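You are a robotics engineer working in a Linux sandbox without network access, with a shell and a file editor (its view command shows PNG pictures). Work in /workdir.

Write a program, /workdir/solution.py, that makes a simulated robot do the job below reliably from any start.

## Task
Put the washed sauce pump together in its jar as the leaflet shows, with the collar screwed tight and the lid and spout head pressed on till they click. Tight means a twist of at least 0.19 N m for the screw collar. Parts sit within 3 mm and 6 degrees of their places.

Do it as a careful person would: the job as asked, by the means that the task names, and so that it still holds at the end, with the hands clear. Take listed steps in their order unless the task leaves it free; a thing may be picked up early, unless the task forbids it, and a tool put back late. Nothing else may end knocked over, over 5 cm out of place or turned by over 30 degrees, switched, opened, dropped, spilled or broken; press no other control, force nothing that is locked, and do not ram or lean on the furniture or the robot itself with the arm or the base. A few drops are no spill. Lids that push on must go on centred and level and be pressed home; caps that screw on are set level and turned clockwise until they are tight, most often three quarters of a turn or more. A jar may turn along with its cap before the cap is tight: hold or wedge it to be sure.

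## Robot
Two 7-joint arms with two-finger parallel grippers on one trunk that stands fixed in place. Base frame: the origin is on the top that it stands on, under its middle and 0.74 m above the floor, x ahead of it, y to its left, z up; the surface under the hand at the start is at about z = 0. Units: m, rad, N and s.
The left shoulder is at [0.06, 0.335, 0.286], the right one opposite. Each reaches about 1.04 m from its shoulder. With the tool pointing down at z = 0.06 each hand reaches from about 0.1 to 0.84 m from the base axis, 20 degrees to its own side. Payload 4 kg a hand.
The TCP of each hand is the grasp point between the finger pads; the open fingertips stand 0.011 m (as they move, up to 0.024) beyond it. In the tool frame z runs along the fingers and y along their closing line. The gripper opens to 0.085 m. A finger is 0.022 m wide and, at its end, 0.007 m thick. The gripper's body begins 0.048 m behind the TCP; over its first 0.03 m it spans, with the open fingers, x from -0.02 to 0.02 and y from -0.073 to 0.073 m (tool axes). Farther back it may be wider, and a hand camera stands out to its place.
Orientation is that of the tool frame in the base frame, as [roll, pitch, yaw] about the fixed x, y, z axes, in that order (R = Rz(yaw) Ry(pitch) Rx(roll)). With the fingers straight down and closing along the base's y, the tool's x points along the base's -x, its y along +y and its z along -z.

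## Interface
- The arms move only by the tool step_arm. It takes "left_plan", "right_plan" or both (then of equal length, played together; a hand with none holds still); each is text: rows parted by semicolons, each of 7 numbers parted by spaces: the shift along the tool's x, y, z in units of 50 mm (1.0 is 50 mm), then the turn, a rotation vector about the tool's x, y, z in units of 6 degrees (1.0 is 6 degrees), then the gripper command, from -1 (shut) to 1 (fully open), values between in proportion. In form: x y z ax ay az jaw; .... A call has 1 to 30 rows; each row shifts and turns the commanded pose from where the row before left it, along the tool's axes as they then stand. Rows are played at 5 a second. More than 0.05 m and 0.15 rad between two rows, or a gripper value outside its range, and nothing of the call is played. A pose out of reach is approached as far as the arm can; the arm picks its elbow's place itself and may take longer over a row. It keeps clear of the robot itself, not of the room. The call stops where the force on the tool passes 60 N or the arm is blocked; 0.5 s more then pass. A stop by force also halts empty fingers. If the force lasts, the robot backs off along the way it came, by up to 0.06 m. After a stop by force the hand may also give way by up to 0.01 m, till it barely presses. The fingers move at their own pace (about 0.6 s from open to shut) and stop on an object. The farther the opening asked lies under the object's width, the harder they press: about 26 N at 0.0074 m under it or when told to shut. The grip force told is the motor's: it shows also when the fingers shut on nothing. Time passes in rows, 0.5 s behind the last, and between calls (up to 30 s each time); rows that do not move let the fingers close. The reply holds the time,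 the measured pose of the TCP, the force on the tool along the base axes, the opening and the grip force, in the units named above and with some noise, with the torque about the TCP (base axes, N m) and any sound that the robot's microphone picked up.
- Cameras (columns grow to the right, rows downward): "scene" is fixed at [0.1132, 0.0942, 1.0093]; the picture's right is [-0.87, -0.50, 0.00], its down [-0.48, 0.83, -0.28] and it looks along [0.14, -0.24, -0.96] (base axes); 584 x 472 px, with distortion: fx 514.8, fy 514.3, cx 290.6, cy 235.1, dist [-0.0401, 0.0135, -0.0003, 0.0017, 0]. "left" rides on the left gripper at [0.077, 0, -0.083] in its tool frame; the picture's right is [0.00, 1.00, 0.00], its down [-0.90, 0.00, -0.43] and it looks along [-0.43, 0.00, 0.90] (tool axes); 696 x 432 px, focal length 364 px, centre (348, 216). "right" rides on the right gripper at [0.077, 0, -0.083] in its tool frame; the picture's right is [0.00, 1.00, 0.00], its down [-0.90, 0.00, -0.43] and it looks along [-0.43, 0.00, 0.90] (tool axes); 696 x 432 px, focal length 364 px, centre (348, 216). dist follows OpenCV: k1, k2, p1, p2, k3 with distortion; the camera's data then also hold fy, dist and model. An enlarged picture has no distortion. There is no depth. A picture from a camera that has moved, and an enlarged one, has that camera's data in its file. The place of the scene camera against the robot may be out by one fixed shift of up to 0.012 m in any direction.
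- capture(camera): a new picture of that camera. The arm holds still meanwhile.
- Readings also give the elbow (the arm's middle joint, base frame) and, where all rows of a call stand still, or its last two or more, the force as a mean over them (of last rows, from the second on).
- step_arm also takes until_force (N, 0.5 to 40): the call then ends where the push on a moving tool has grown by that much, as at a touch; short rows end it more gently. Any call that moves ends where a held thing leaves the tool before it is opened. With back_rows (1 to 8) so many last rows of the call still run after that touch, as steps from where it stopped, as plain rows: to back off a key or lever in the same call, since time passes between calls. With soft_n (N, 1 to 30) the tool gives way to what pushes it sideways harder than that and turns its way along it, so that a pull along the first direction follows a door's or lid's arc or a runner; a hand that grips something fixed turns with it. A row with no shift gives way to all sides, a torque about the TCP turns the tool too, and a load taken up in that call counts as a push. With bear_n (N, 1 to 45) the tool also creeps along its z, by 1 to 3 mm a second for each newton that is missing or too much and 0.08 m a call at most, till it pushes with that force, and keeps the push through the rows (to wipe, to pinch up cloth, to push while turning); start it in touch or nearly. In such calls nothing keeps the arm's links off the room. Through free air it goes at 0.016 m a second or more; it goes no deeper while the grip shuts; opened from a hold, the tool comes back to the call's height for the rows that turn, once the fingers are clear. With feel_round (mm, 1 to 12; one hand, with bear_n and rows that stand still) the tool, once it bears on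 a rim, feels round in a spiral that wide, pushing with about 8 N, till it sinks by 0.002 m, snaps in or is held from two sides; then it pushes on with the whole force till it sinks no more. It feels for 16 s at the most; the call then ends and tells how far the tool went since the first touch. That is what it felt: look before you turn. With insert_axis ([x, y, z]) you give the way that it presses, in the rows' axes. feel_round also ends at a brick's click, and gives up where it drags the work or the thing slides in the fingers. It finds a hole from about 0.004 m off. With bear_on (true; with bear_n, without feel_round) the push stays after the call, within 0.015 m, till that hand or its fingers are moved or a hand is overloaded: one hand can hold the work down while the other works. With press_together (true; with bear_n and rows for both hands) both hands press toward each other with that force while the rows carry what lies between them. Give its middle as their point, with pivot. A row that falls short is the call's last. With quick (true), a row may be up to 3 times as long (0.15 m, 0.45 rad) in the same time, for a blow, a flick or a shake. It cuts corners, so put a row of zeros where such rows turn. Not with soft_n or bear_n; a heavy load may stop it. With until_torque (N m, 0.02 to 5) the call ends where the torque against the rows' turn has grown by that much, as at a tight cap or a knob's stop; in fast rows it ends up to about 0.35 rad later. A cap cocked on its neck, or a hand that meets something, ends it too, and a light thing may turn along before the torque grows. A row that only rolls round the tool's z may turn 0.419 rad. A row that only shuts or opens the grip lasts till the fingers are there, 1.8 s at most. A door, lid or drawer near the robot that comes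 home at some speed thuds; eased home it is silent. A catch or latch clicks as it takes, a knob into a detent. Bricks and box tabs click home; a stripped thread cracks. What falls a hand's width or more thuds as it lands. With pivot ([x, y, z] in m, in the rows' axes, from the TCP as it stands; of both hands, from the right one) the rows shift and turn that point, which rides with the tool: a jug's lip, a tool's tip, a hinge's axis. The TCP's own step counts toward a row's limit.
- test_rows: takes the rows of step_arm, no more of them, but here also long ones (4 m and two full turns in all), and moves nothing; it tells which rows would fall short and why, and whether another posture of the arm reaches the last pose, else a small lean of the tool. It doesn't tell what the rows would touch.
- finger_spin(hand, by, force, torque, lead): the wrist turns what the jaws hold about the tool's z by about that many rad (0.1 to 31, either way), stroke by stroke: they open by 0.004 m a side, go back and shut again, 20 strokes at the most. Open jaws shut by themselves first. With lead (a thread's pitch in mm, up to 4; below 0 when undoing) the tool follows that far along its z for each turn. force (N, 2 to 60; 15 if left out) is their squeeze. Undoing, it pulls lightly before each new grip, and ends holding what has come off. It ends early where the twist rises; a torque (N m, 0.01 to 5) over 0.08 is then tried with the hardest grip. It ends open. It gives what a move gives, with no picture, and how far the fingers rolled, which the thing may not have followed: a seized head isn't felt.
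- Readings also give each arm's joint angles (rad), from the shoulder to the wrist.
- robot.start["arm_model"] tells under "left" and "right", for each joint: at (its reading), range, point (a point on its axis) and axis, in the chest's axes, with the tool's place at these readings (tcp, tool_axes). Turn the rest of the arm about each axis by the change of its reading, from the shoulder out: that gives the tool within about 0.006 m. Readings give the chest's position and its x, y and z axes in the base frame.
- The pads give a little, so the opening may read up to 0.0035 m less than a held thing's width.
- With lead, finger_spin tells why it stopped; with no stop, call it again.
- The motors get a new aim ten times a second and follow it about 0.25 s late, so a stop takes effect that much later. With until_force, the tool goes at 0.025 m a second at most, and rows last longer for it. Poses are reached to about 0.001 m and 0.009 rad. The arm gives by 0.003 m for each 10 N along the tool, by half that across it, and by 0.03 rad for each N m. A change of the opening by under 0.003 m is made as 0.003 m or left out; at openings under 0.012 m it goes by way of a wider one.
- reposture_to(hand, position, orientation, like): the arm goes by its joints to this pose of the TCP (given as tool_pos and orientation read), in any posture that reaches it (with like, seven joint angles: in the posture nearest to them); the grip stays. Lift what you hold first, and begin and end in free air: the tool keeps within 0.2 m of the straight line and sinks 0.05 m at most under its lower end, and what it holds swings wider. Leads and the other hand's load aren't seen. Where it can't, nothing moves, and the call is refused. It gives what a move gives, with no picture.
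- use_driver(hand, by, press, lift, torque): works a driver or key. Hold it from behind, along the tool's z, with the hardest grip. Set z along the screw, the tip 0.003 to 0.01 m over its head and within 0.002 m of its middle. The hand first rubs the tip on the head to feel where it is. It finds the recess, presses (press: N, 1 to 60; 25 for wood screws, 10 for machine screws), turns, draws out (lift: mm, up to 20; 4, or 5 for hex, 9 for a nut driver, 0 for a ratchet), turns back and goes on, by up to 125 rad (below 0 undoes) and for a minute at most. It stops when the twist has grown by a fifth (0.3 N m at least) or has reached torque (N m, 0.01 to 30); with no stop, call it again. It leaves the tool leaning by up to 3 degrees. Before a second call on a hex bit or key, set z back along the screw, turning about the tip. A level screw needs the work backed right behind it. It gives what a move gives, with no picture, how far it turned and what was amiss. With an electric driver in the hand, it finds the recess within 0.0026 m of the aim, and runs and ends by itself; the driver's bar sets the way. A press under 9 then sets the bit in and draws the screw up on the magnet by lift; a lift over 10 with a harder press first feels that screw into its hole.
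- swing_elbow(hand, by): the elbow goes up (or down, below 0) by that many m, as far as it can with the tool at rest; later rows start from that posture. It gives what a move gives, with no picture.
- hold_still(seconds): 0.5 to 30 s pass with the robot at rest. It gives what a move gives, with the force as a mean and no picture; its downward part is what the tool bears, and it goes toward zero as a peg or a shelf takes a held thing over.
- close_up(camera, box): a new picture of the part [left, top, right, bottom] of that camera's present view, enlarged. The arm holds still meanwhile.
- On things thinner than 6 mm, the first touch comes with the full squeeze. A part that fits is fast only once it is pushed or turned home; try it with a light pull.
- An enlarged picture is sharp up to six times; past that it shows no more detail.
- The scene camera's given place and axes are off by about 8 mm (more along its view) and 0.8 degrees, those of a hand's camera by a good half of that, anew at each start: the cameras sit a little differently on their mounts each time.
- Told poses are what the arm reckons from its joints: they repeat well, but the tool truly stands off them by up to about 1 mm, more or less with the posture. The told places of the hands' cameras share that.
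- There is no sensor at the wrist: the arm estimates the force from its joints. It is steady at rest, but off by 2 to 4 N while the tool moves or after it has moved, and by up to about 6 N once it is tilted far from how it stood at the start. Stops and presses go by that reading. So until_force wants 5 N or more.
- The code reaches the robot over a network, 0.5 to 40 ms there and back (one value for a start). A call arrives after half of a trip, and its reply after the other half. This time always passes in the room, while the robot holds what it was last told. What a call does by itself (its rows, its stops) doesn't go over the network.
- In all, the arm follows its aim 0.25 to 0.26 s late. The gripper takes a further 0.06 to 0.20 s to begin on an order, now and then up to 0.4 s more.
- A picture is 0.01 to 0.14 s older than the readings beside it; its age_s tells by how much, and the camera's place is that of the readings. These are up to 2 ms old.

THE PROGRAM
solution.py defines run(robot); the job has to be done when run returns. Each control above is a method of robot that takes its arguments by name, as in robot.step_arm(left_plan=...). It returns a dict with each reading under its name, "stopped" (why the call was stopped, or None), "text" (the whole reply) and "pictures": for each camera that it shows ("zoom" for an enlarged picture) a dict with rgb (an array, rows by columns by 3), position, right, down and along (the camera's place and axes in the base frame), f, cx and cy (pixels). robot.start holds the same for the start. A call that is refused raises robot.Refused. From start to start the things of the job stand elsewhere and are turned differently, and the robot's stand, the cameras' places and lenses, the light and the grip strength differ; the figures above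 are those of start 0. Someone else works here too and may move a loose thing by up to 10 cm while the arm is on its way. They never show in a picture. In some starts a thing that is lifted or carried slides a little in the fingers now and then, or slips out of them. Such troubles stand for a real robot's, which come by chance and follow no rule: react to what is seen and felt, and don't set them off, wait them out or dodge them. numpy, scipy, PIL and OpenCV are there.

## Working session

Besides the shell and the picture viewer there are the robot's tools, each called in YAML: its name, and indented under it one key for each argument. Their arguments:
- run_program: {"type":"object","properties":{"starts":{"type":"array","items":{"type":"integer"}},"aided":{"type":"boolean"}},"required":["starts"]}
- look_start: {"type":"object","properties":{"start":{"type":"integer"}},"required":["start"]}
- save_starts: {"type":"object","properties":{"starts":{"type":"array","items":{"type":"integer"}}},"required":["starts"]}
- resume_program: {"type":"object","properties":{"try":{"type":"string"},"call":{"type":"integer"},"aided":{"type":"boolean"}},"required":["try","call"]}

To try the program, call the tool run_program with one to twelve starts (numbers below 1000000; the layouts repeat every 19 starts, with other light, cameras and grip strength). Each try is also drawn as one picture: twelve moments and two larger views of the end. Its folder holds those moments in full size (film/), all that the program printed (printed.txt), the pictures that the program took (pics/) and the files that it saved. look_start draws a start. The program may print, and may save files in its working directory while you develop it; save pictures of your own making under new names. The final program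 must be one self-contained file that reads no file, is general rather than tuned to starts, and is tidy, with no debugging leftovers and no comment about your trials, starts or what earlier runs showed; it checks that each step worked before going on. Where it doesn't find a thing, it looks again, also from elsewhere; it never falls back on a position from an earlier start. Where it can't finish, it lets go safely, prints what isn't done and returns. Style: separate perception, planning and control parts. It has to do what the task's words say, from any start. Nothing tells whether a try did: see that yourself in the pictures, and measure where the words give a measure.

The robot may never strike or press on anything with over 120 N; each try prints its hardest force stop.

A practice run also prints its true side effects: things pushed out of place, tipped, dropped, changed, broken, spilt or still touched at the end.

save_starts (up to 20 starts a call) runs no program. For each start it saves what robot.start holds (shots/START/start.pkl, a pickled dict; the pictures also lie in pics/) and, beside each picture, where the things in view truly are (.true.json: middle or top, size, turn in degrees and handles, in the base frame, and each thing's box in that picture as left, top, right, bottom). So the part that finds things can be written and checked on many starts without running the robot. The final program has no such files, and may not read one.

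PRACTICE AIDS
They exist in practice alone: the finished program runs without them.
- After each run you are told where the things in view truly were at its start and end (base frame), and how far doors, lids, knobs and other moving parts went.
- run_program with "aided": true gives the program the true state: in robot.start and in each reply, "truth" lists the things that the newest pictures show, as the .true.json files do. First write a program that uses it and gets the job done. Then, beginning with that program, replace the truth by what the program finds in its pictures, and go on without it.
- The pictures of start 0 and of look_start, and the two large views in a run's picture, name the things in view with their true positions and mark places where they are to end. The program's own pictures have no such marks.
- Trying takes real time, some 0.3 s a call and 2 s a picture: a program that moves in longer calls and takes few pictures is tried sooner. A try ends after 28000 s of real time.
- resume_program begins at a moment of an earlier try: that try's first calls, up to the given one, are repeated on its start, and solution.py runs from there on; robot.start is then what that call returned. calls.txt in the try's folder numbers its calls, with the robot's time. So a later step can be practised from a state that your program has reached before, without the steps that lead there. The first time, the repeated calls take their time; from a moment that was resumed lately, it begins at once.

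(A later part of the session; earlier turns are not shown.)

```bash
cd /workdir && cat src/70_bench.py src/60_control.py
```

```text
# ======================================================================================
# The job
# ======================================================================================

LIKELY = 0.2            # the least rating of a place in wide views
TABLE = ((-0.02, 0.82), (-0.72, 0.72))
WORKTOP = ((0.04, 0.64), (-0.6, 0.6))
FAR_EDGE = ((0.45, 0.8), (-0.36, 0.36))


class Bench:
    """The two hands with their cameras, what they have heard, and where they have seen the things."""

    def __init__(self, robot):
        self.sounds, self.side, self.poses, self.stack = [], "right", {}, ["jar"]
        self.arms = {side: Arm(robot, side, self.sounds) for side in SIDES}
        self.cameras = {side: Camera(robot, arm) for side, arm in self.arms.items()}

    @property
    def arm(self):
        return self.arms[self.side]

    @property
    def camera(self):
        return self.cameras[self.side]

    @property
    def sides(self):
        """Both hands, the working one first."""
        return sorted(SIDES, key=lambda side: side != self.side)

    @property
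    def top(self):
        """How high the jar and the parts in it reach."""
        return max(THINGS[name].shape.heights(self.poses[name])[1] for name in self.stack)

    def screens(self, *but):
        return FIXTURES + [(THINGS[name].bulk or THINGS[name].shape, pose) for name, pose in self.poses.items()
                           if name not in but]

    def obstacles(self, *but):
        return np.vstack([transform(pose, shape.surface) for shape, pose in self.screens(*but)])

    def neighbours(self, part):
        """The loose parts that lie next to this one, the nearest first."""
        body = cKDTree(transform(self.poses[part.name], part.thing.shape.surface))
        gaps = [(body.query(transform(self.poses[other.name], other.thing.shape.samples))[0].min(), other)
                for other in PARTS if other.name in self.poses and other.name not in (part.name, *self.stack)]
        return [other for gap, other in sorted(gaps, key=lambda pair: pair[0]) if gap < 0.04]

    def use(self, side):
        """Makes this hand the working one, while the other waits out of the way."""
        if side != self.side:
            self.arm.travel(lookouts(self.side)[0])
            self.side = side

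    def past_fingers(self, view):
        return view.behind([(Shape(*hand_boxes(self.arm.opening)[4:]), self.arm.pose)])

    def look(self):
        return self.past_fingers(self.camera.look())

    def zoom(self, name, pose, margin=0.012):
        """An enlarged view of the thing at the pose, behind all else that is known."""
        points = transform(pose, THINGS[name].shape.surface)
        open_to_view = ~hidden_from((self.arm.pose @ self.camera.mount)[:3, 3], points, self.screens(name))
        view = self.past_fingers(self.camera.zoom(points[open_to_view] if open_to_view.any() else points, margin))
        return view.behind(view.screens + self.screens(name))

    def tour(self, far=False):
        """Wide views of the table from both hands."""
        views = []
        for side in self.sides:
            self.use(side)
            for pose in lookouts(side, far):
                self.arm.travel(pose)
                views.append(self.look())
        return views

    def is_over_jar(self, name):
        return name in self.poses and ground_distance(self.poses[name], self.poses["jar"]) < 0.02

    def place(self, name, pose):
        """Notes a thing's pose. The jar and its lid take along all that is in them."""
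        if name in self.stack and name in self.poses:
            old = self.poses[name]
            quarter_turn = THINGS[name].period
            moved = upright(*pose[:2, 3], old[2, 3], yaw_of(old) + wrap(yaw_of(pose) - yaw_of(old), quarter_turn))
            self.poses.update({member: moved @ inverse(old) @ self.poses[member] for member in self.poses
                               if self.is_over_jar(member)})
        else:
            self.poses[name] = pose

    def add_to_stack(self, part):
        jar, yaw = self.poses["jar"], yaw_of(self.poses[part.name])
        self.poses[part.name] = upright(*jar[:2, 3], part.home, yaw - wrap(yaw - yaw_of(jar), np.pi / 2))
        self.stack.append(part.name)

    def measure(self, name, guess, reach):
        """The fit of a resting thing near the guess, from where the hand is now."""
        return fit_resting(THINGS[name], guess, self.zoom(name, guess, reach + 0.004), reach)

    def inspect(self, name, guess):
        """Goes to look closely for a thing near the guess: at a loose one from two sides, at the jar from one.

        The fit counts for less where much of the thing is hidden, and for more while the camera is not yet true.
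        """
        thing, screens, views = THINGS[name], self.screens(name, *self.stack[1:]), []
        points = transform(guess, thing.shape.samples)
        sideways = points[:, 1].mean()
        self.use(self.side if SIDES[self.side] * sideways > -0.05 else "left" if sideways > 0 else "right")
        for _ in range(1 if name in self.stack else 2):
            eyes = [view.eye for view in views]
            tool = viewpoint(self.side, self.arm.joints, points, screens, self.obstacles(), eyes)
            if tool is None:
                return Fit(guess, 0.0)
            self.arm.travel(tool)
            views.append(self.zoom(name, guess, 0.02))
        fit = fit_resting(thing, guess, *views, 0.014) if name in self.stack else fit_loose(thing, guess, views, 0.015)
        hidden = min(hidden_from(view.eye, transform(fit.pose, thing.shape.samples), screens).mean() for view in views)
        return Fit(fit.pose, fit.support * min(1.4 * (1 - hidden), 1) * (1 if self.camera.calibrated else 1.3))

    def candidates(self, name, views, region):
        """Where the wide views may show the thing: on the table, or fallen onto the jar."""
        thing = THINGS[name]
        views = [view.behind(view.screens + self.screens(*(self.stack if name in self.stack else [name])))
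                 for view in views]
        if name in self.stack:
            places = scan(thing, thing.lies, views, region, self.poses[name][2, 3] if name in self.poses else 0.0)
        else:
            shelf = 0.106 if "lid" in self.stack else 0.096
            places = scan(thing, thing.lies, views, region)
            places += scan(thing, thing.lies, views, np.add.outer(self.poses["jar"][:2, 3], (-0.06, 0.05)), shelf)
        return [fit.pose for fit in distinct(thing, places) if fit.support > LIKELY]

    def guesses(self, name):
        """Where to look for a thing: where it was last seen, then where ever wider searches may show it."""
        if name in self.poses:
            yield self.poses[name] if name in self.stack else THINGS[name].on_table(self.poses[name])
        yield from self.candidates(name, [self.look()], WORKTOP)[:2]
        yield from self.candidates(name, self.tour(), WORKTOP)[:3]
        for _ in range(2):
            yield from self.candidates(name, self.tour(far=True), TABLE)[:3]

    def locate(self, name):
        """Finds a thing and notes its pose. A doubtful fit is only taken when no sure one turns up."""
        fits = []
        for guess in self.guesses(name):
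            fits.append(self.inspect(name, guess))
            if fits[-1].support > THINGS[name].sure:
                break
        if not fits or best_of(fits).support < THINGS[name].credible:
            raise DeadEnd(f"the {name} is nowhere to be seen")
        self.place(name, best_of(fits).pose)

    def locate_stack(self):
        self.locate("lid" if "lid" in self.stack else "jar")

    def find_threaded(self, part):
        """Whether a part that was last known to be over the jar now sits on its axis; notes its pose if so."""
        if not self.is_over_jar(part.name):
            return False
        roll = self.arm.roll
        pose = self.look_along_axis(part, roll)
        if pose is None:
            self.locate_stack()
            pose = self.look_along_axis(part, roll - np.copysign(np.pi / 2, roll))
        if pose is not None:
            self.poses[part.name] = pose
        return pose is not None

    def look_along_axis(self, part, roll):
        """The pose of the part on the jar's axis or in the barrel's bore, or None; seen with this roll of the wrist."""
        last = self.poses[part.name]
        home = upright(*self.poses["jar"][:2, 3], part.home, yaw_of(last))
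        top = home[:3, 3] + (max(part.thing.shape.heights(last)[1], self.top) - part.home) * UP
        if part.covers:
            self.arm.travel(fingers_down(self.side, roll, top + 0.15 * UP, self.camera.mount[:3, 3]))
            return home if covers_dark(self.poses["barrel"], self.zoom(part.name, home), *part.covers) else None
        self.arm.travel(fingers_down(self.side, roll, top + 0.06 * UP, np.zeros(3)))
        rise = max(last[2, 3] - part.home, 0)
        view = self.zoom(part.name, raised(home, min(rise, 0.01)), 0.012 + rise / 2)
        fit = fit_threaded(part.thing, home, view, rise + 3 * MM)
        return fit.pose if fit.support > part.thing.credible else None

    def review(self, views, *but):
        """Brings the places of the loose things up to date, as far as the wide views can tell."""
        for name, thing in THINGS.items():
            if name in self.stack or name in but:
                continue
            screened = [view.behind(view.screens + self.screens(name)) for view in views]
            known = name in self.poses
            if known and (rate(thing, self.poses[name], screened) or Fit(None, 1)).support > LIKELY / 2:
                continue
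            if known or len(views) > 1:
                places = scan(thing, thing.lies if known else thing.lies[:1], screened,
                              FAR_EDGE if name == "leaflet" else WORKTOP)
                if places and places[0].support > LIKELY:
                    self.poses[name] = places[0].pose

    def survey(self):
        """Finds the jar, sets both cameras true on it, and then finds all else."""
        self.use("left")
        self.arm.travel(lookouts("left")[0])
        self.locate("jar")
        jar_views = [view for side in self.sides for view in self.calibrate_camera(side)]
        views = self.tour()
        self.review(views)
        jar_views = [view.behind(view.screens + self.screens("jar")) for view in jar_views + views]
        self.poses["jar"] = face_label(self.poses["jar"], jar_views)

    def calibrate_camera(self, side):
        """Finds how this hand's camera truly sits. Returns the views of the jar that this took."""
        for _ in range(3):
            self.use(side)
            views = []
            for pose in calibration_poses(side, self.poses["jar"]):
                self.arm.travel(pose)
                views.append(self.zoom("jar", self.poses["jar"], 0.02))
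            correction, fit = calibrate(THINGS["jar"], self.poses["jar"], views)
            if fit.support > 0.55:
                self.camera.mount, self.camera.calibrated = self.camera.mount @ correction, True
                self.place("jar", fit.pose)
                return [view.corrected(correction) for view in views]
            self.locate("jar")
        raise DeadEnd(f"the {side} hand's views of the jar do not agree")

# ======================================================================================
# Control
# ======================================================================================

class Arm:
    """One arm: its latest readings, the pose that it was last sent to, and its moves."""
    ROW_SHIFT, ROW_TURN, ROWS_PER_CALL, TURN_PER_CALL = 0.05, np.radians(6), 30, 0.9
    WIDEST, CAREFUL_BELOW = 0.085, 0.2

    def __init__(self, robot, side, sounds):
        self.robot, self.side, self.sounds = robot, side, sounds
        self.read(robot.start)
        self.aim, self.asked_opening = self.pose, min(self.opening, self.WIDEST)

    @property
    def roll(self):
        return self.joints[6]

    def read(self, reply):
        """Takes in a reply. Returns why its call was stopped, or None."""
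        rotation = Rotation.from_euler("xyz", reply[f"{self.side}_orientation"]).as_matrix()
        self.pose = make_pose(reply[f"{self.side}_tool_pos"], rotation)
        self.force = np.array(reply[f"{self.side}_force"])
        self.twist = reply[f"{self.side}_ft_torque"][2]
        self.joints = np.array(reply[f"{self.side}_joint angles"])
        self.elbow = reply[f"{self.side}_elbow"]
        self.opening = reply[f"{self.side}_opening"]
        self.sounds += re.findall("snap|pop", " ".join(re.findall("heard:.*", reply["text"])))
        self.at_rest = False
        return reply["stopped"]

    def row(self, start, end):
        step = inverse(start) @ end
        numbers = [*step[:3, 3] / self.ROW_SHIFT, *rotvec_of(step[:3, :3]) / self.ROW_TURN,
                   2 * self.asked_opening / self.WIDEST - 1]
        return " ".join(f"{number:.6f}" for number in numbers)

    def tuck_elbow(self):
        """A turning hand makes the elbow stray. This lifts it again before it gets near a wall."""
        if abs(self.joints[2]) > 0.3 and abs(self.elbow[1]) > WALLS[1] - 0.16:
            self.read(self.robot.swing_elbow(hand=self.side, by=0.3))

    def follow(self, poses, **options):
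        """Plays one row for each pose. Returns why it stopped early, or None."""
        while poses:
            self.tuck_elbow()
            turns = np.cumsum([angle_between(a, b) for a, b in zip([self.aim, *poses], poses[:self.ROWS_PER_CALL])])
            count = np.count_nonzero(turns < self.TURN_PER_CALL)
            part, poses = [self.aim, *poses[:count]], poses[count:]
            plan = "; ".join(self.row(a, b) for a, b in zip(part, part[1:]))
            reply = self.robot.step_arm(**{f"{self.side}_plan": plan}, **options)
            stopped = self.read(reply) or ("it is out of reach" if "out of reach" in reply["text"] else None)
            self.aim = self.pose if stopped else part[-1]
            if stopped or distance(self.pose, self.aim) > 0.012:
                return stopped or "the arm is held back"
        return None

    def line(self, goals, step):
        poses = []
        for start, end in zip([self.aim, *goals], goals):
            count = int(max(distance(start, end) / step - 1e-6, angle_between(start, end) / 0.13)) + 1
            poses += [blend(start, end, (i + 1) / count) for i in range(count)]
        return poses

    def move(self, *goals, step=0.03, rest=0):
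        """Goes straight from goal to goal by step metres a row, then stays there for rest rows."""
        stopped = self.follow(self.line(goals, step) + [goals[-1]] * rest)
        if stopped:
            raise Trouble(stopped)

    def feel(self, goal, force, step=5 * MM):
        """Goes straight for the goal till the push has grown by force. Returns whether it was stopped."""
        return bool(self.follow(self.line([goal], step), until_force=force))

    def trim(self, goal):
        """Makes up for what the tool stands off the goal that it was sent to."""
        for _ in range(2):
            self.settle()
            if distance(self.pose, goal) < 0.25 * MM and angle_between(self.pose, goal) < 0.003:
                break
            self.move(goal @ inverse(self.pose) @ self.aim)

    def descend(self, goal, step=0.03):
        """Comes down to the goal: briskly at first, and with care where things may stand."""
        careful = raised(goal, max(self.CAREFUL_BELOW - goal[2, 3], 0))
        if self.aim[2, 3] > careful[2, 3] + MM:
            self.move(careful, step=step)
        if distance(self.aim, goal) > 0.1 * MM and self.feel(goal, 10):
            raise Trouble("the hand met something on its way down")

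    def rise(self):
        if self.aim[2, 3] < TRAVEL_HEIGHT - MM:
            stopped = self.follow(self.line([overhead(self.aim)], 0.03))
            if self.pose[2, 3] < TRAVEL_HEIGHT - 0.03:
                raise Trouble(stopped)

    def swing(self, goal):
        """Goes to the goal by its joints. Returns False if the robot finds no way there."""
        try:
            stopped = self.read(self.robot.reposture_to(
                hand=self.side, position=goal[:3, 3].tolist(), like=joints_for(self.side, goal).tolist(),
                orientation=Rotation.from_matrix(goal[:3, :3]).as_euler("xyz").tolist()))
        except self.robot.Refused:
            return False
        self.aim = self.pose if stopped else goal
        if stopped:
            raise Trouble(stopped)
        return True

    def travel(self, goal):
        """Rises, swings over the table, if need be by a detour, and comes down to the goal."""
        self.rise()
        if not (self.swing(overhead(goal)) or self.swing(lookouts(self.side)[1]) and self.swing(overhead(goal))):
            raise Trouble("the arm finds no way there")
        self.descend(goal)

    def set_fingers(self, opening):
        self.asked_opening = float(np.clip(opening, 0, self.WIDEST))
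        self.follow([self.aim] * 5)

    def holds(self, width):
        return self.asked_opening == 0 and abs(self.opening - width) < 4.5 * MM

    def screw(self, angle, pitch, twist):
        """Turns what lies between the fingers clockwise, stroke by stroke. Returns whether the twist was reached."""
        stopped = self.read(self.robot.finger_spin(hand=self.side, by=angle, force=20, torque=twist, lead=pitch / MM))
        self.aim, self.asked_opening = self.pose, self.opening
        return "twist" in (stopped or "")

    def settle(self):
        if not self.at_rest:
            self.read(self.robot.hold_still(seconds=0.5))
            self.at_rest = True
```

```bash
cd /workdir && cat src/50_planning.py src/27_hand.py
```

```text
# ======================================================================================
# Planning: where the hands can go, and how a part is best taken and put down
# ======================================================================================

SIDES = dict(left=1, right=-1)
UPPER_ARM, FOREARM, WRIST = 0.4207, 0.3144, 0.3095
JOINT_SIGNS = dict(left=np.array([-1, 1, 1, 1, 1, 1, 1]), right=np.array([1, 1, -1, 1, -1, 1, -1]))
WALLS = (0.72, 0.65)    # how near the walls of the nook may be, ahead and to the sides
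OTHER_HAND = -0.3       # how far over to the other side a hand may go
TRAVEL_HEIGHT = 0.32    # an empty hand passes over everything at this height
PAD = 0.008             # a part is held this far behind the fingertips
MOST_LEAN = 1.1         # how far from plumb the hand may lean
YAWS = np.arange(24) * np.pi / 12


def shoulder(side):
    return np.array([0.06, 0.3354 * SIDES[side], 0.2859])


def joints_for(side, pose):
    """The joint angles that bring the tool to the pose with the elbow up."""
    span = pose[:3, 3] - WRIST * pose[:3, 2] - shoulder(side)
    swing = np.arctan2(span[1], span[0])
    elbow = np.arccos(np.clip((span @ span - UPPER_ARM ** 2 - FOREARM ** 2) / (2 * UPPER_ARM * FOREARM), -1, 1))
    lean = np.arctan2(np.hypot(*span[:2]), span[2])
    lean -= np.arctan2(FOREARM * np.sin(elbow), UPPER_ARM + FOREARM * np.cos(elbow))
    wrist = turn([0, -lean - elbow, 0]) @ turn([0, 0, -swing]) @ pose[:3, :3] @ np.diag([-1, -1, 1])
    twist = np.arctan2(wrist[1, 2], wrist[0, 2])
    wrist = turn([0, 0, -twist]) @ wrist
    bend, roll = np.arctan2(wrist[0, 2], wrist[2, 2]), np.arctan2(wrist[1, 0], wrist[1, 1])
    return np.array([swing, lean, 0, elbow, twist, bend, roll]) * JOINT_SIGNS[side]


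def leeway(side, pose):
    """How far the arm is from its limits, a flip of its wrist, the walls and the other arm; below 0 it is barred."""
    swing, _, _, elbow, twist, bend, roll = np.abs(joints_for(side, pose))
    unflipped = bend * (np.cos(twist) + np.sin(twist))
    spots = transform(pose, [(0, 0, -0.02), (0.05, 0, -0.1), (0, 0, -WRIST)])[:, :2] * (1, SIDES[side])
    from_other_arm = np.linalg.norm(spots - shoulder("right")[:2], axis=1).min()
    room = min(np.min(WALLS - spots) - 0.055, from_other_arm - 0.12, spots[:, 1].min() - OTHER_HAND)
    return min(elbow - 0.3, 2.53 - elbow, 2.04 - bend, 2.7 - roll, 2.2 - swing, unflipped, 5 * room)


def strain(side, pose):
    """A cost for working at the pose and straight above it; infinite where the arm cannot."""
    least, roll = min(leeway(side, pose), leeway(side, overhead(pose))), joints_for(side, pose)[6]
    if least < 0.04 or abs(joints_for(side, overhead(pose))[6] - roll) > 2:
        return np.inf
    return 3 * max(0.2 - least, 0) + 0.12 * abs(roll) + 3 * max(-SIDES[side] * pose[1, 3], 0)


def overhead(pose):
    return raised(pose, max(TRAVEL_HEIGHT - pose[2, 3], 0))


def clearance(pose, boxes, obstacles):
    """The least gap, up to 3 cm, between boxes that ride on the tool and the obstacles, which are points."""
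    local = transform(inverse(pose), obstacles)
    around = Box(np.min([box.low for box in boxes], axis=0), np.max([box.high for box in boxes], axis=0))
    local = local[around.gap(local) < 0.03]
    return min(box.gap(local).min(initial=0.03) for box in boxes)


def lowest_point(pose, boxes):
    return transform(pose, np.vstack([box.corners for box in boxes]))[:, 2].min()


def lookouts(side, far=False):
    """Poses from which a hand's camera sees its half of the table; the first is where the hand waits."""
    places = [(0.33, 0.44, -90, 0), (0.33, 0.2, -90, 0), (0.33, 0.0, -90, 0), (0.33, 0.1, 0, 15)]
    if far:
        places += [(0.34, 0.3, 90, 0), (0.48, 0.45, 60, 0), (0.26, 0.52, 180, 0), (0.3, 0.12, 180, 0)]
    sign = SIDES[side]
    return [tool_pose((x, sign * y, 0.38), sign * np.radians(yaw), np.radians(pitch)) for x, y, yaw, pitch in places]


def calibration_poses(side, jar):
    """Poses that show the jar from all round, from near by and from farther off."""
    facing = np.arctan2(*(shoulder(side) - jar[:3, 3])[1::-1])
    rolls = np.array([-2.35, -0.8, 0.8, 2.35]) * SIDES[side]
    far = [tool_pose(jar[:3, 3] + TRAVEL_HEIGHT * UP - 0.1 * heading(yaw), yaw) for yaw in facing + rolls]
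    near = [tool_pose(jar[:3, 3] + 0.17 * UP, yaw) for yaw in facing - rolls]
    return [pose for pose in far + near if leeway(side, pose) > 0]


def viewpoint(side, joints, points, screens, obstacles, eyes):
    """A pose high over the points from which the hand's camera sees them well, and not as the eyes did; or None."""
    target, hand = points.mean(axis=0), hand_boxes(0.085)

    def cost(pose):
        if leeway(side, pose) < 0.04 or clearance(pose, hand, obstacles) < 0.025:
            return np.inf
        eye = transform(pose, HAND_CAMERA)
        likeness = sum(max(0.55 - np.linalg.norm(unit(eye - target) - unit(other - target)), 0) for other in eyes)
        return (10 * hidden_from(eye, points, screens).mean() + 8 * likeness + 6 * (1 + pose[2, 2])
                + 0.2 * np.abs(joints_for(side, pose) - joints).max() + min(strain(side, pose), 3))

    poses = [tool_pose(target + (TRAVEL_HEIGHT - target[2]) * (UP - np.tan(pitch) * heading(yaw)), yaw, pitch)
             for yaw in YAWS[::2] for pitch in (0, 0.3, 0.6, -0.6)]
    best = min(poses, key=cost)
    return best if np.isfinite(cost(best)) else None


def fingers_down(side, roll, point, spot):
    """The pose with the fingers straight down, and the wrist near this roll, that has a spot of the tool at a point."""
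    poses = [tool_pose(point, yaw) @ make_pose(-spot) for yaw in YAWS]
    best = min(poses, key=lambda pose: strain(side, pose) + 0.3 * abs(joints_for(side, pose)[6] - roll))
    if np.isinf(strain(side, best)):
        raise Trouble("the hand cannot stand straight over it")
    return best


@dataclass
class Grasp:
    """A way to take a part."""
    part: Part
    side: str
    tool: np.ndarray
    place: float            # where the pads meet the part, along its axis
    width: float            # what the fingers close on
    opening: float          # how wide they come
    cost: float

    def is_like(self, other):
        return (self.side == other.side and distance(self.tool, other.tool) < 0.012
                and angle_between(self.tool, other.tool) < 0.3)


def approaches(part, pose):
    """Ways to come at the part as it lies: the place along its axis, its width there, the tool's turn and a cost."""
    def rotation(yaw, pitch):
        return tool_pose(np.zeros(3), yaw, pitch)[:3, :3]

    axis, steep = pose[:3, 2], np.linspace(-0.78, 0.78, 7)
    if is_standing(pose):
        for yaw, pitch in product(YAWS, (0, 0.2, 0.35, 0.5, 0.7, -0.2, -0.35, -0.6)):
            cost = 3 * abs(pitch) + 0.5 * (pitch < 0)
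            yield part.hold + PAD, part.width, turn_onto(UP, axis) @ rotation(yaw, pitch), cost
    elif is_overturned(pose):
        for place, yaw, pitch in product(part.places, YAWS[::2], steep):
            yield place, part.waist, turn_onto(-UP, axis) @ rotation(yaw, pitch), abs(pitch)
    else:
        along, length = np.arctan2(axis[1], axis[0]), 2 * part.thing.shape.middle[2]
        for yaw, pitch in product((along, along + np.pi), steep):
            for (rank, place), bank in product(enumerate(part.places), (0, -0.2, 0.2, -0.4, 0.4)):
                yield place, part.waist, turn(bank * axis) @ rotation(yaw, pitch), abs(pitch) + 4 * abs(bank) + rank / 2
            if length < 0.06:
                by_the_ends = turn_onto(heading(along), axis) @ rotation(yaw + np.pi / 2, pitch)
                yield length / 2, length, by_the_ends, abs(pitch) + 4


def grasps(part, pose, obstacles):
    """The ways to take the part from above where it lies, the cheapest first."""
    body, found = transform(pose, part.thing.shape.surface), []
    floor = pose[2, 3] + part.hold if is_standing(pose) else body[:, 2].min() + MM
    obstacles = obstacles[np.linalg.norm(obstacles[:, :2] - pose[:2, 3], axis=1) < 0.45]
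    for place, width, rotation, cost in approaches(part, pose):
        aimed = make_pose(transform(pose, place * UP), rotation) @ make_pose((PAD - fingertip(width)) * UP)
        upward = unit(UP - rotation[2, 1] * rotation[:, 1])
        bite = np.abs(upward @ rotation) @ (0.011, 0, PAD)
        for spare in (0.02, 0.01, 0.006):
            hand = hand_boxes(width + spare)
            retreat = max(floor - lowest_point(aimed, hand[4:] + hand_boxes(width)[4:]), 0) / upward[2]
            tool = shifted(aimed, retreat * upward)
            strains = {side: strain(side, tool) for side in SIDES}
            if np.isinf(min(strains.values())) or clearance(tool, hand_boxes(width + 8 * MM), body) < 1.5 * MM:
                break
            gap = min(clearance(raised(tool, height), hand, obstacles) for height in (0, 0.03, 0.06, 0.1))
            if gap > 1.5 * MM and lowest_point(tool, hand[:4]) > 8 * MM and bite - retreat > 2.5 * MM:
                total = cost + 200 * max(0.012 - gap, 0) + 100 * (0.02 - spare)
                found += [Grasp(part, side, tool, place, width, width + spare, total + strains[side]) for side in SIDES]
                if gap > 0.012:
                    break
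    return sorted((grasp for grasp in found if np.isfinite(grasp.cost)), key=lambda grasp: grasp.cost)


def loaded_hand(grasp, hold):
    """Boxes round the hand and the part that it holds."""
    body = transform(hold, grasp.part.thing.shape.surface)
    return hand_boxes(grasp.width) + [Box(body.min(axis=0), body.max(axis=0))]


def plan_transfer(options, pose, goals_for, obstacles, lift=0.0):
    """The cheapest of the grasps, and the tool's pose at the goal; or None.

    goals_for(grasp) gives (the part's pose, a cost). The hand has to be free from lift above the goal upwards.
    """
    best, least = None, np.inf
    for grasp in options:
        side, hold, hand = grasp.side, inverse(grasp.tool) @ pose, hand_boxes(grasp.opening)
        for goal, cost in goals_for(grasp) if grasp.cost < least else ():
            tool = goal @ inverse(hold)
            drop = max(2 * MM - lowest_point(tool, hand), 0)
            cost += grasp.cost + 100 * drop
            if cost >= least or drop > grasp.part.may_drop:
                continue
            tool = raised(tool, drop)
            cost += strain(side, tool) + 0.2 * abs(joints_for(side, tool)[6] - joints_for(side, grasp.tool)[6])
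            if (cost < least and all(clearance(raised(tool, lift + height), hand, obstacles) > 5 * MM
                                     for height in (0, 0.05, 0.1))
                    and route(side, raised(grasp.tool, 0.03), raised(tool, 0.03), loaded_hand(grasp, hold), obstacles)):
                best, least = (grasp, tool), cost
    return best


def plan_insertion(part, pose, options, obstacles, jar, top):
    """A transfer to the jar, whose parts so far reach up to top. The spout is to point over the label."""
    height = max(part.seat, top - part.hold)
    quarters = [turned(raised(jar, height), quarter * np.pi / 2) for quarter in range(4)]
    if part.name == "spout":
        goals = zip(quarters, (0, 6, 6, 6))
    elif part.name == "lid":
        goals = zip(quarters, (0, 0, 0, 0))
    else:
        goals = ((upright(*jar[:2, 3], height, yaw), 0) for yaw in YAWS[::2])
    goals = list(goals)
    return plan_transfer(options, pose, lambda grasp: goals, obstacles, lift=0.02)


def free_places(thing, lie, near, obstacles):
    """Poses on the table that leave room round the thing in this lie, with a cost for the way there."""
    low = cKDTree(obstacles[:, :2])
    for spot, yaw in product(product(np.arange(0.2, 0.57, 0.06), np.arange(-0.48, 0.49, 0.06)), YAWS[::2]):
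        pose = upright(*spot, 0, yaw) @ lie
        room = low.query(transform(pose, thing.shape.samples)[:, :2])[0].min()
        if room > 0.03:
            yield pose, 3 * ground_distance(pose, near) + 20 * max(0.06 - room, 0)


def plan_righting(part, pose, options, obstacles):
    """A transfer that stands a fallen part up on a free spot, or that lays an overturned one on its side."""
    standing = list(free_places(part.thing, part.thing.lies[0], pose, obstacles))

    def goals_for(grasp):
        if is_overturned(pose):
            rotations = [turn(sign * np.pi / 2 * grasp.tool[:3, 1]) for sign in (-1, 1)]
        else:
            rotations = [turn_onto(pose[:3, 2], UP)]
        for rotation in rotations:
            lean = np.arccos(-rotation[2] @ grasp.tool[:3, 2])
            if lean < MOST_LEAN:
                lie = part.thing.shape.resting(rotation @ pose[:3, :3])
                yield from ((place @ lie, cost + 2 * lean ** 2) for place, cost in standing)

    return plan_transfer(options, pose, goals_for, obstacles)


def plan_shift(part, pose, options, obstacles):
    """A transfer that leaves the part as it lies, but elsewhere: in the open, where it can be stood up."""
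    lie = part.thing.on_table(pose)
    lie = shifted(lie, -part.thing.middle(lie) * (1, 1, 0))
    goals = []
    for goal, cost in free_places(part.thing, lie, pose, obstacles):
        axis = goal[:3, 2]
        pitch = 0 if is_standing(goal) else -0.78
        tool = tool_pose(part.thing.middle(goal), np.arctan2(axis[1], axis[0]), pitch)
        if ground_distance(goal, pose) > 0.05 and clearance(tool, hand_boxes(0.085), obstacles) > 0.01:
            goals.append((goal, cost + 2 * min(strain(side, tool) for side in SIDES)))
    goals = sorted(goals, key=lambda goal: goal[1])[:100]
    return plan_transfer(options, pose, lambda grasp: goals, obstacles)


def route(side, start, end, boxes, obstacles):
    """Poses that lead from over the start to over the end at the lowest safe height, or None."""
    twist = wrap(np.arctan2(*end[1::-1, 1]) - np.arctan2(*start[1::-1, 1]))
    for spin in (twist, twist - np.copysign(2 * np.pi, twist)):
        for height in np.arange(max(start[2, 3], end[2, 3]), 0.45, 0.015):
            first, last = raised(start, height - start[2, 3]), turned(raised(end, height - end[2, 3]), -spin)
            count = int(max(distance(first, last) / 0.015, (angle_between(first, last) + abs(spin)) / 0.12)) + 2
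            path = [turned(blend(first, last, share), share * spin) for share in np.linspace(0, 1, count)]
            if any(leeway(side, pose) < 0 for pose in path):
                break
            if all(clearance(pose, boxes, obstacles) > 0.025 for pose in path):
                return path
    return None


def lowest_release(tool, hand, obstacles, reach):
    """How far, up to reach, the tool can sink from this pose before the hand comes too near anything."""
    for depth in np.arange(0, reach, MM):
        if clearance(raised(tool, -depth - MM), hand, obstacles) < 1.5 * MM:
            return depth
    return reach
HAND_CAMERA = np.array([0.077, 0, -0.083])


def fingertip(opening):
    """How far the fingertips stand beyond the TCP."""
    return float(np.sqrt(0.05715 ** 2 - (opening / 2 - 0.0054) ** 2)) - 0.0325


def hand_boxes(opening):
    """Boxes round the hand and the wrist, in the tool frame."""
    tip, half = fingertip(opening), opening / 2
    boxes = [Box((-0.02, -0.038, -0.08), (0.02, 0.038, -0.048)),
             Box((-0.056, -0.045, -0.15), (0.045, 0.045, -0.076)),
             Box((0.04, -0.022, -0.12), (0.098, 0.022, -0.074)),
             Box((-0.05, -0.05, -0.36), (0.09, 0.05, -0.145))]
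    for side in (-1, 1):
        boxes += [Box((-0.011, side * half, tip - 0.006), (0.011, side * (half + 0.0075), tip)),
                  Box((-0.011, side * half, tip - 0.045), (0.011, side * (half + 0.015), tip - 0.006)),
                  Box((-0.02, side * max(half - 0.012, 0.007), -0.08), (0.02, side * (half + 0.035), tip - 0.045))]
    return boxes


@dataclass
class Part:
    """How one part goes in, and how it is held."""
    name: str
    host: str               # the thing whose top it is aimed at
    seat: float             # the height at which it comes to rest there
    width: float            # where the fingers hold it when it stands
    hold: float             # how far over its bottom the fingertips are then
    waist: float = 0.0      # where they hold it after a fall
    places: tuple = ()      # the places along its axis that have this width, the best first
    press: float = None     # the opening with which the fingertips can press on its top
    snaps: bool = False
    thread: float = 0.0     # how far it is screwed down from its seat
    covers: tuple = None    # for a polished part that sinks into the barrel: a circle there that it then hides

    @property
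    def thing(self):
        return THINGS[self.name]

    @property
    def home(self):
        return self.seat - self.thread

    @property
    def may_drop(self):
        """How high over the table it may be let go. A slender part would topple."""
        width, _, height = np.ptp(self.thing.shape.surface, axis=0)
        return 0.015 if height < width else MM


PARTS = (
    Part("lid", "jar", 0.092, 0.0444, 0.018, waist=0.0444, places=(0.026,), press=0.032, snaps=True),
    Part("barrel", "lid", 0.014, 0.042, 0.108, waist=0.032, places=(0.075, 0.055, 0.092, 0.035), press=0.028),
    Part("ball", "barrel", 0.020, 0.018, 0.002, covers=(0.004, 0.006)),
    Part("spring", "barrel", 0.040, 0.024, 0.043, waist=0.024, places=(0.036, 0.022), covers=(0.0113, 0.026)),
    Part("plunger", "barrel", 0.098, 0.012, 0.078, waist=0.012, places=(0.062, 0.045, 0.08), press=0.0),
    Part("bush", "plunger", 0.128, 0.0408, 0.005, waist=0.0408, places=(0.012,), press=0.018),
    Part("collar", "lid", 0.123, 0.056, 0.020, waist=0.056, places=(0.018,), press=0.032, thread=0.009),
    Part("ring", "plunger", 0.150, 0.0278, 0.003, waist=0.0278, places=(0.008,), press=0.015),
    Part("spout", "plunger", 0.180, 0.038, 0.012, waist=0.038, places=(0.008, 0.002), press=0.0, snaps=True),
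)
```

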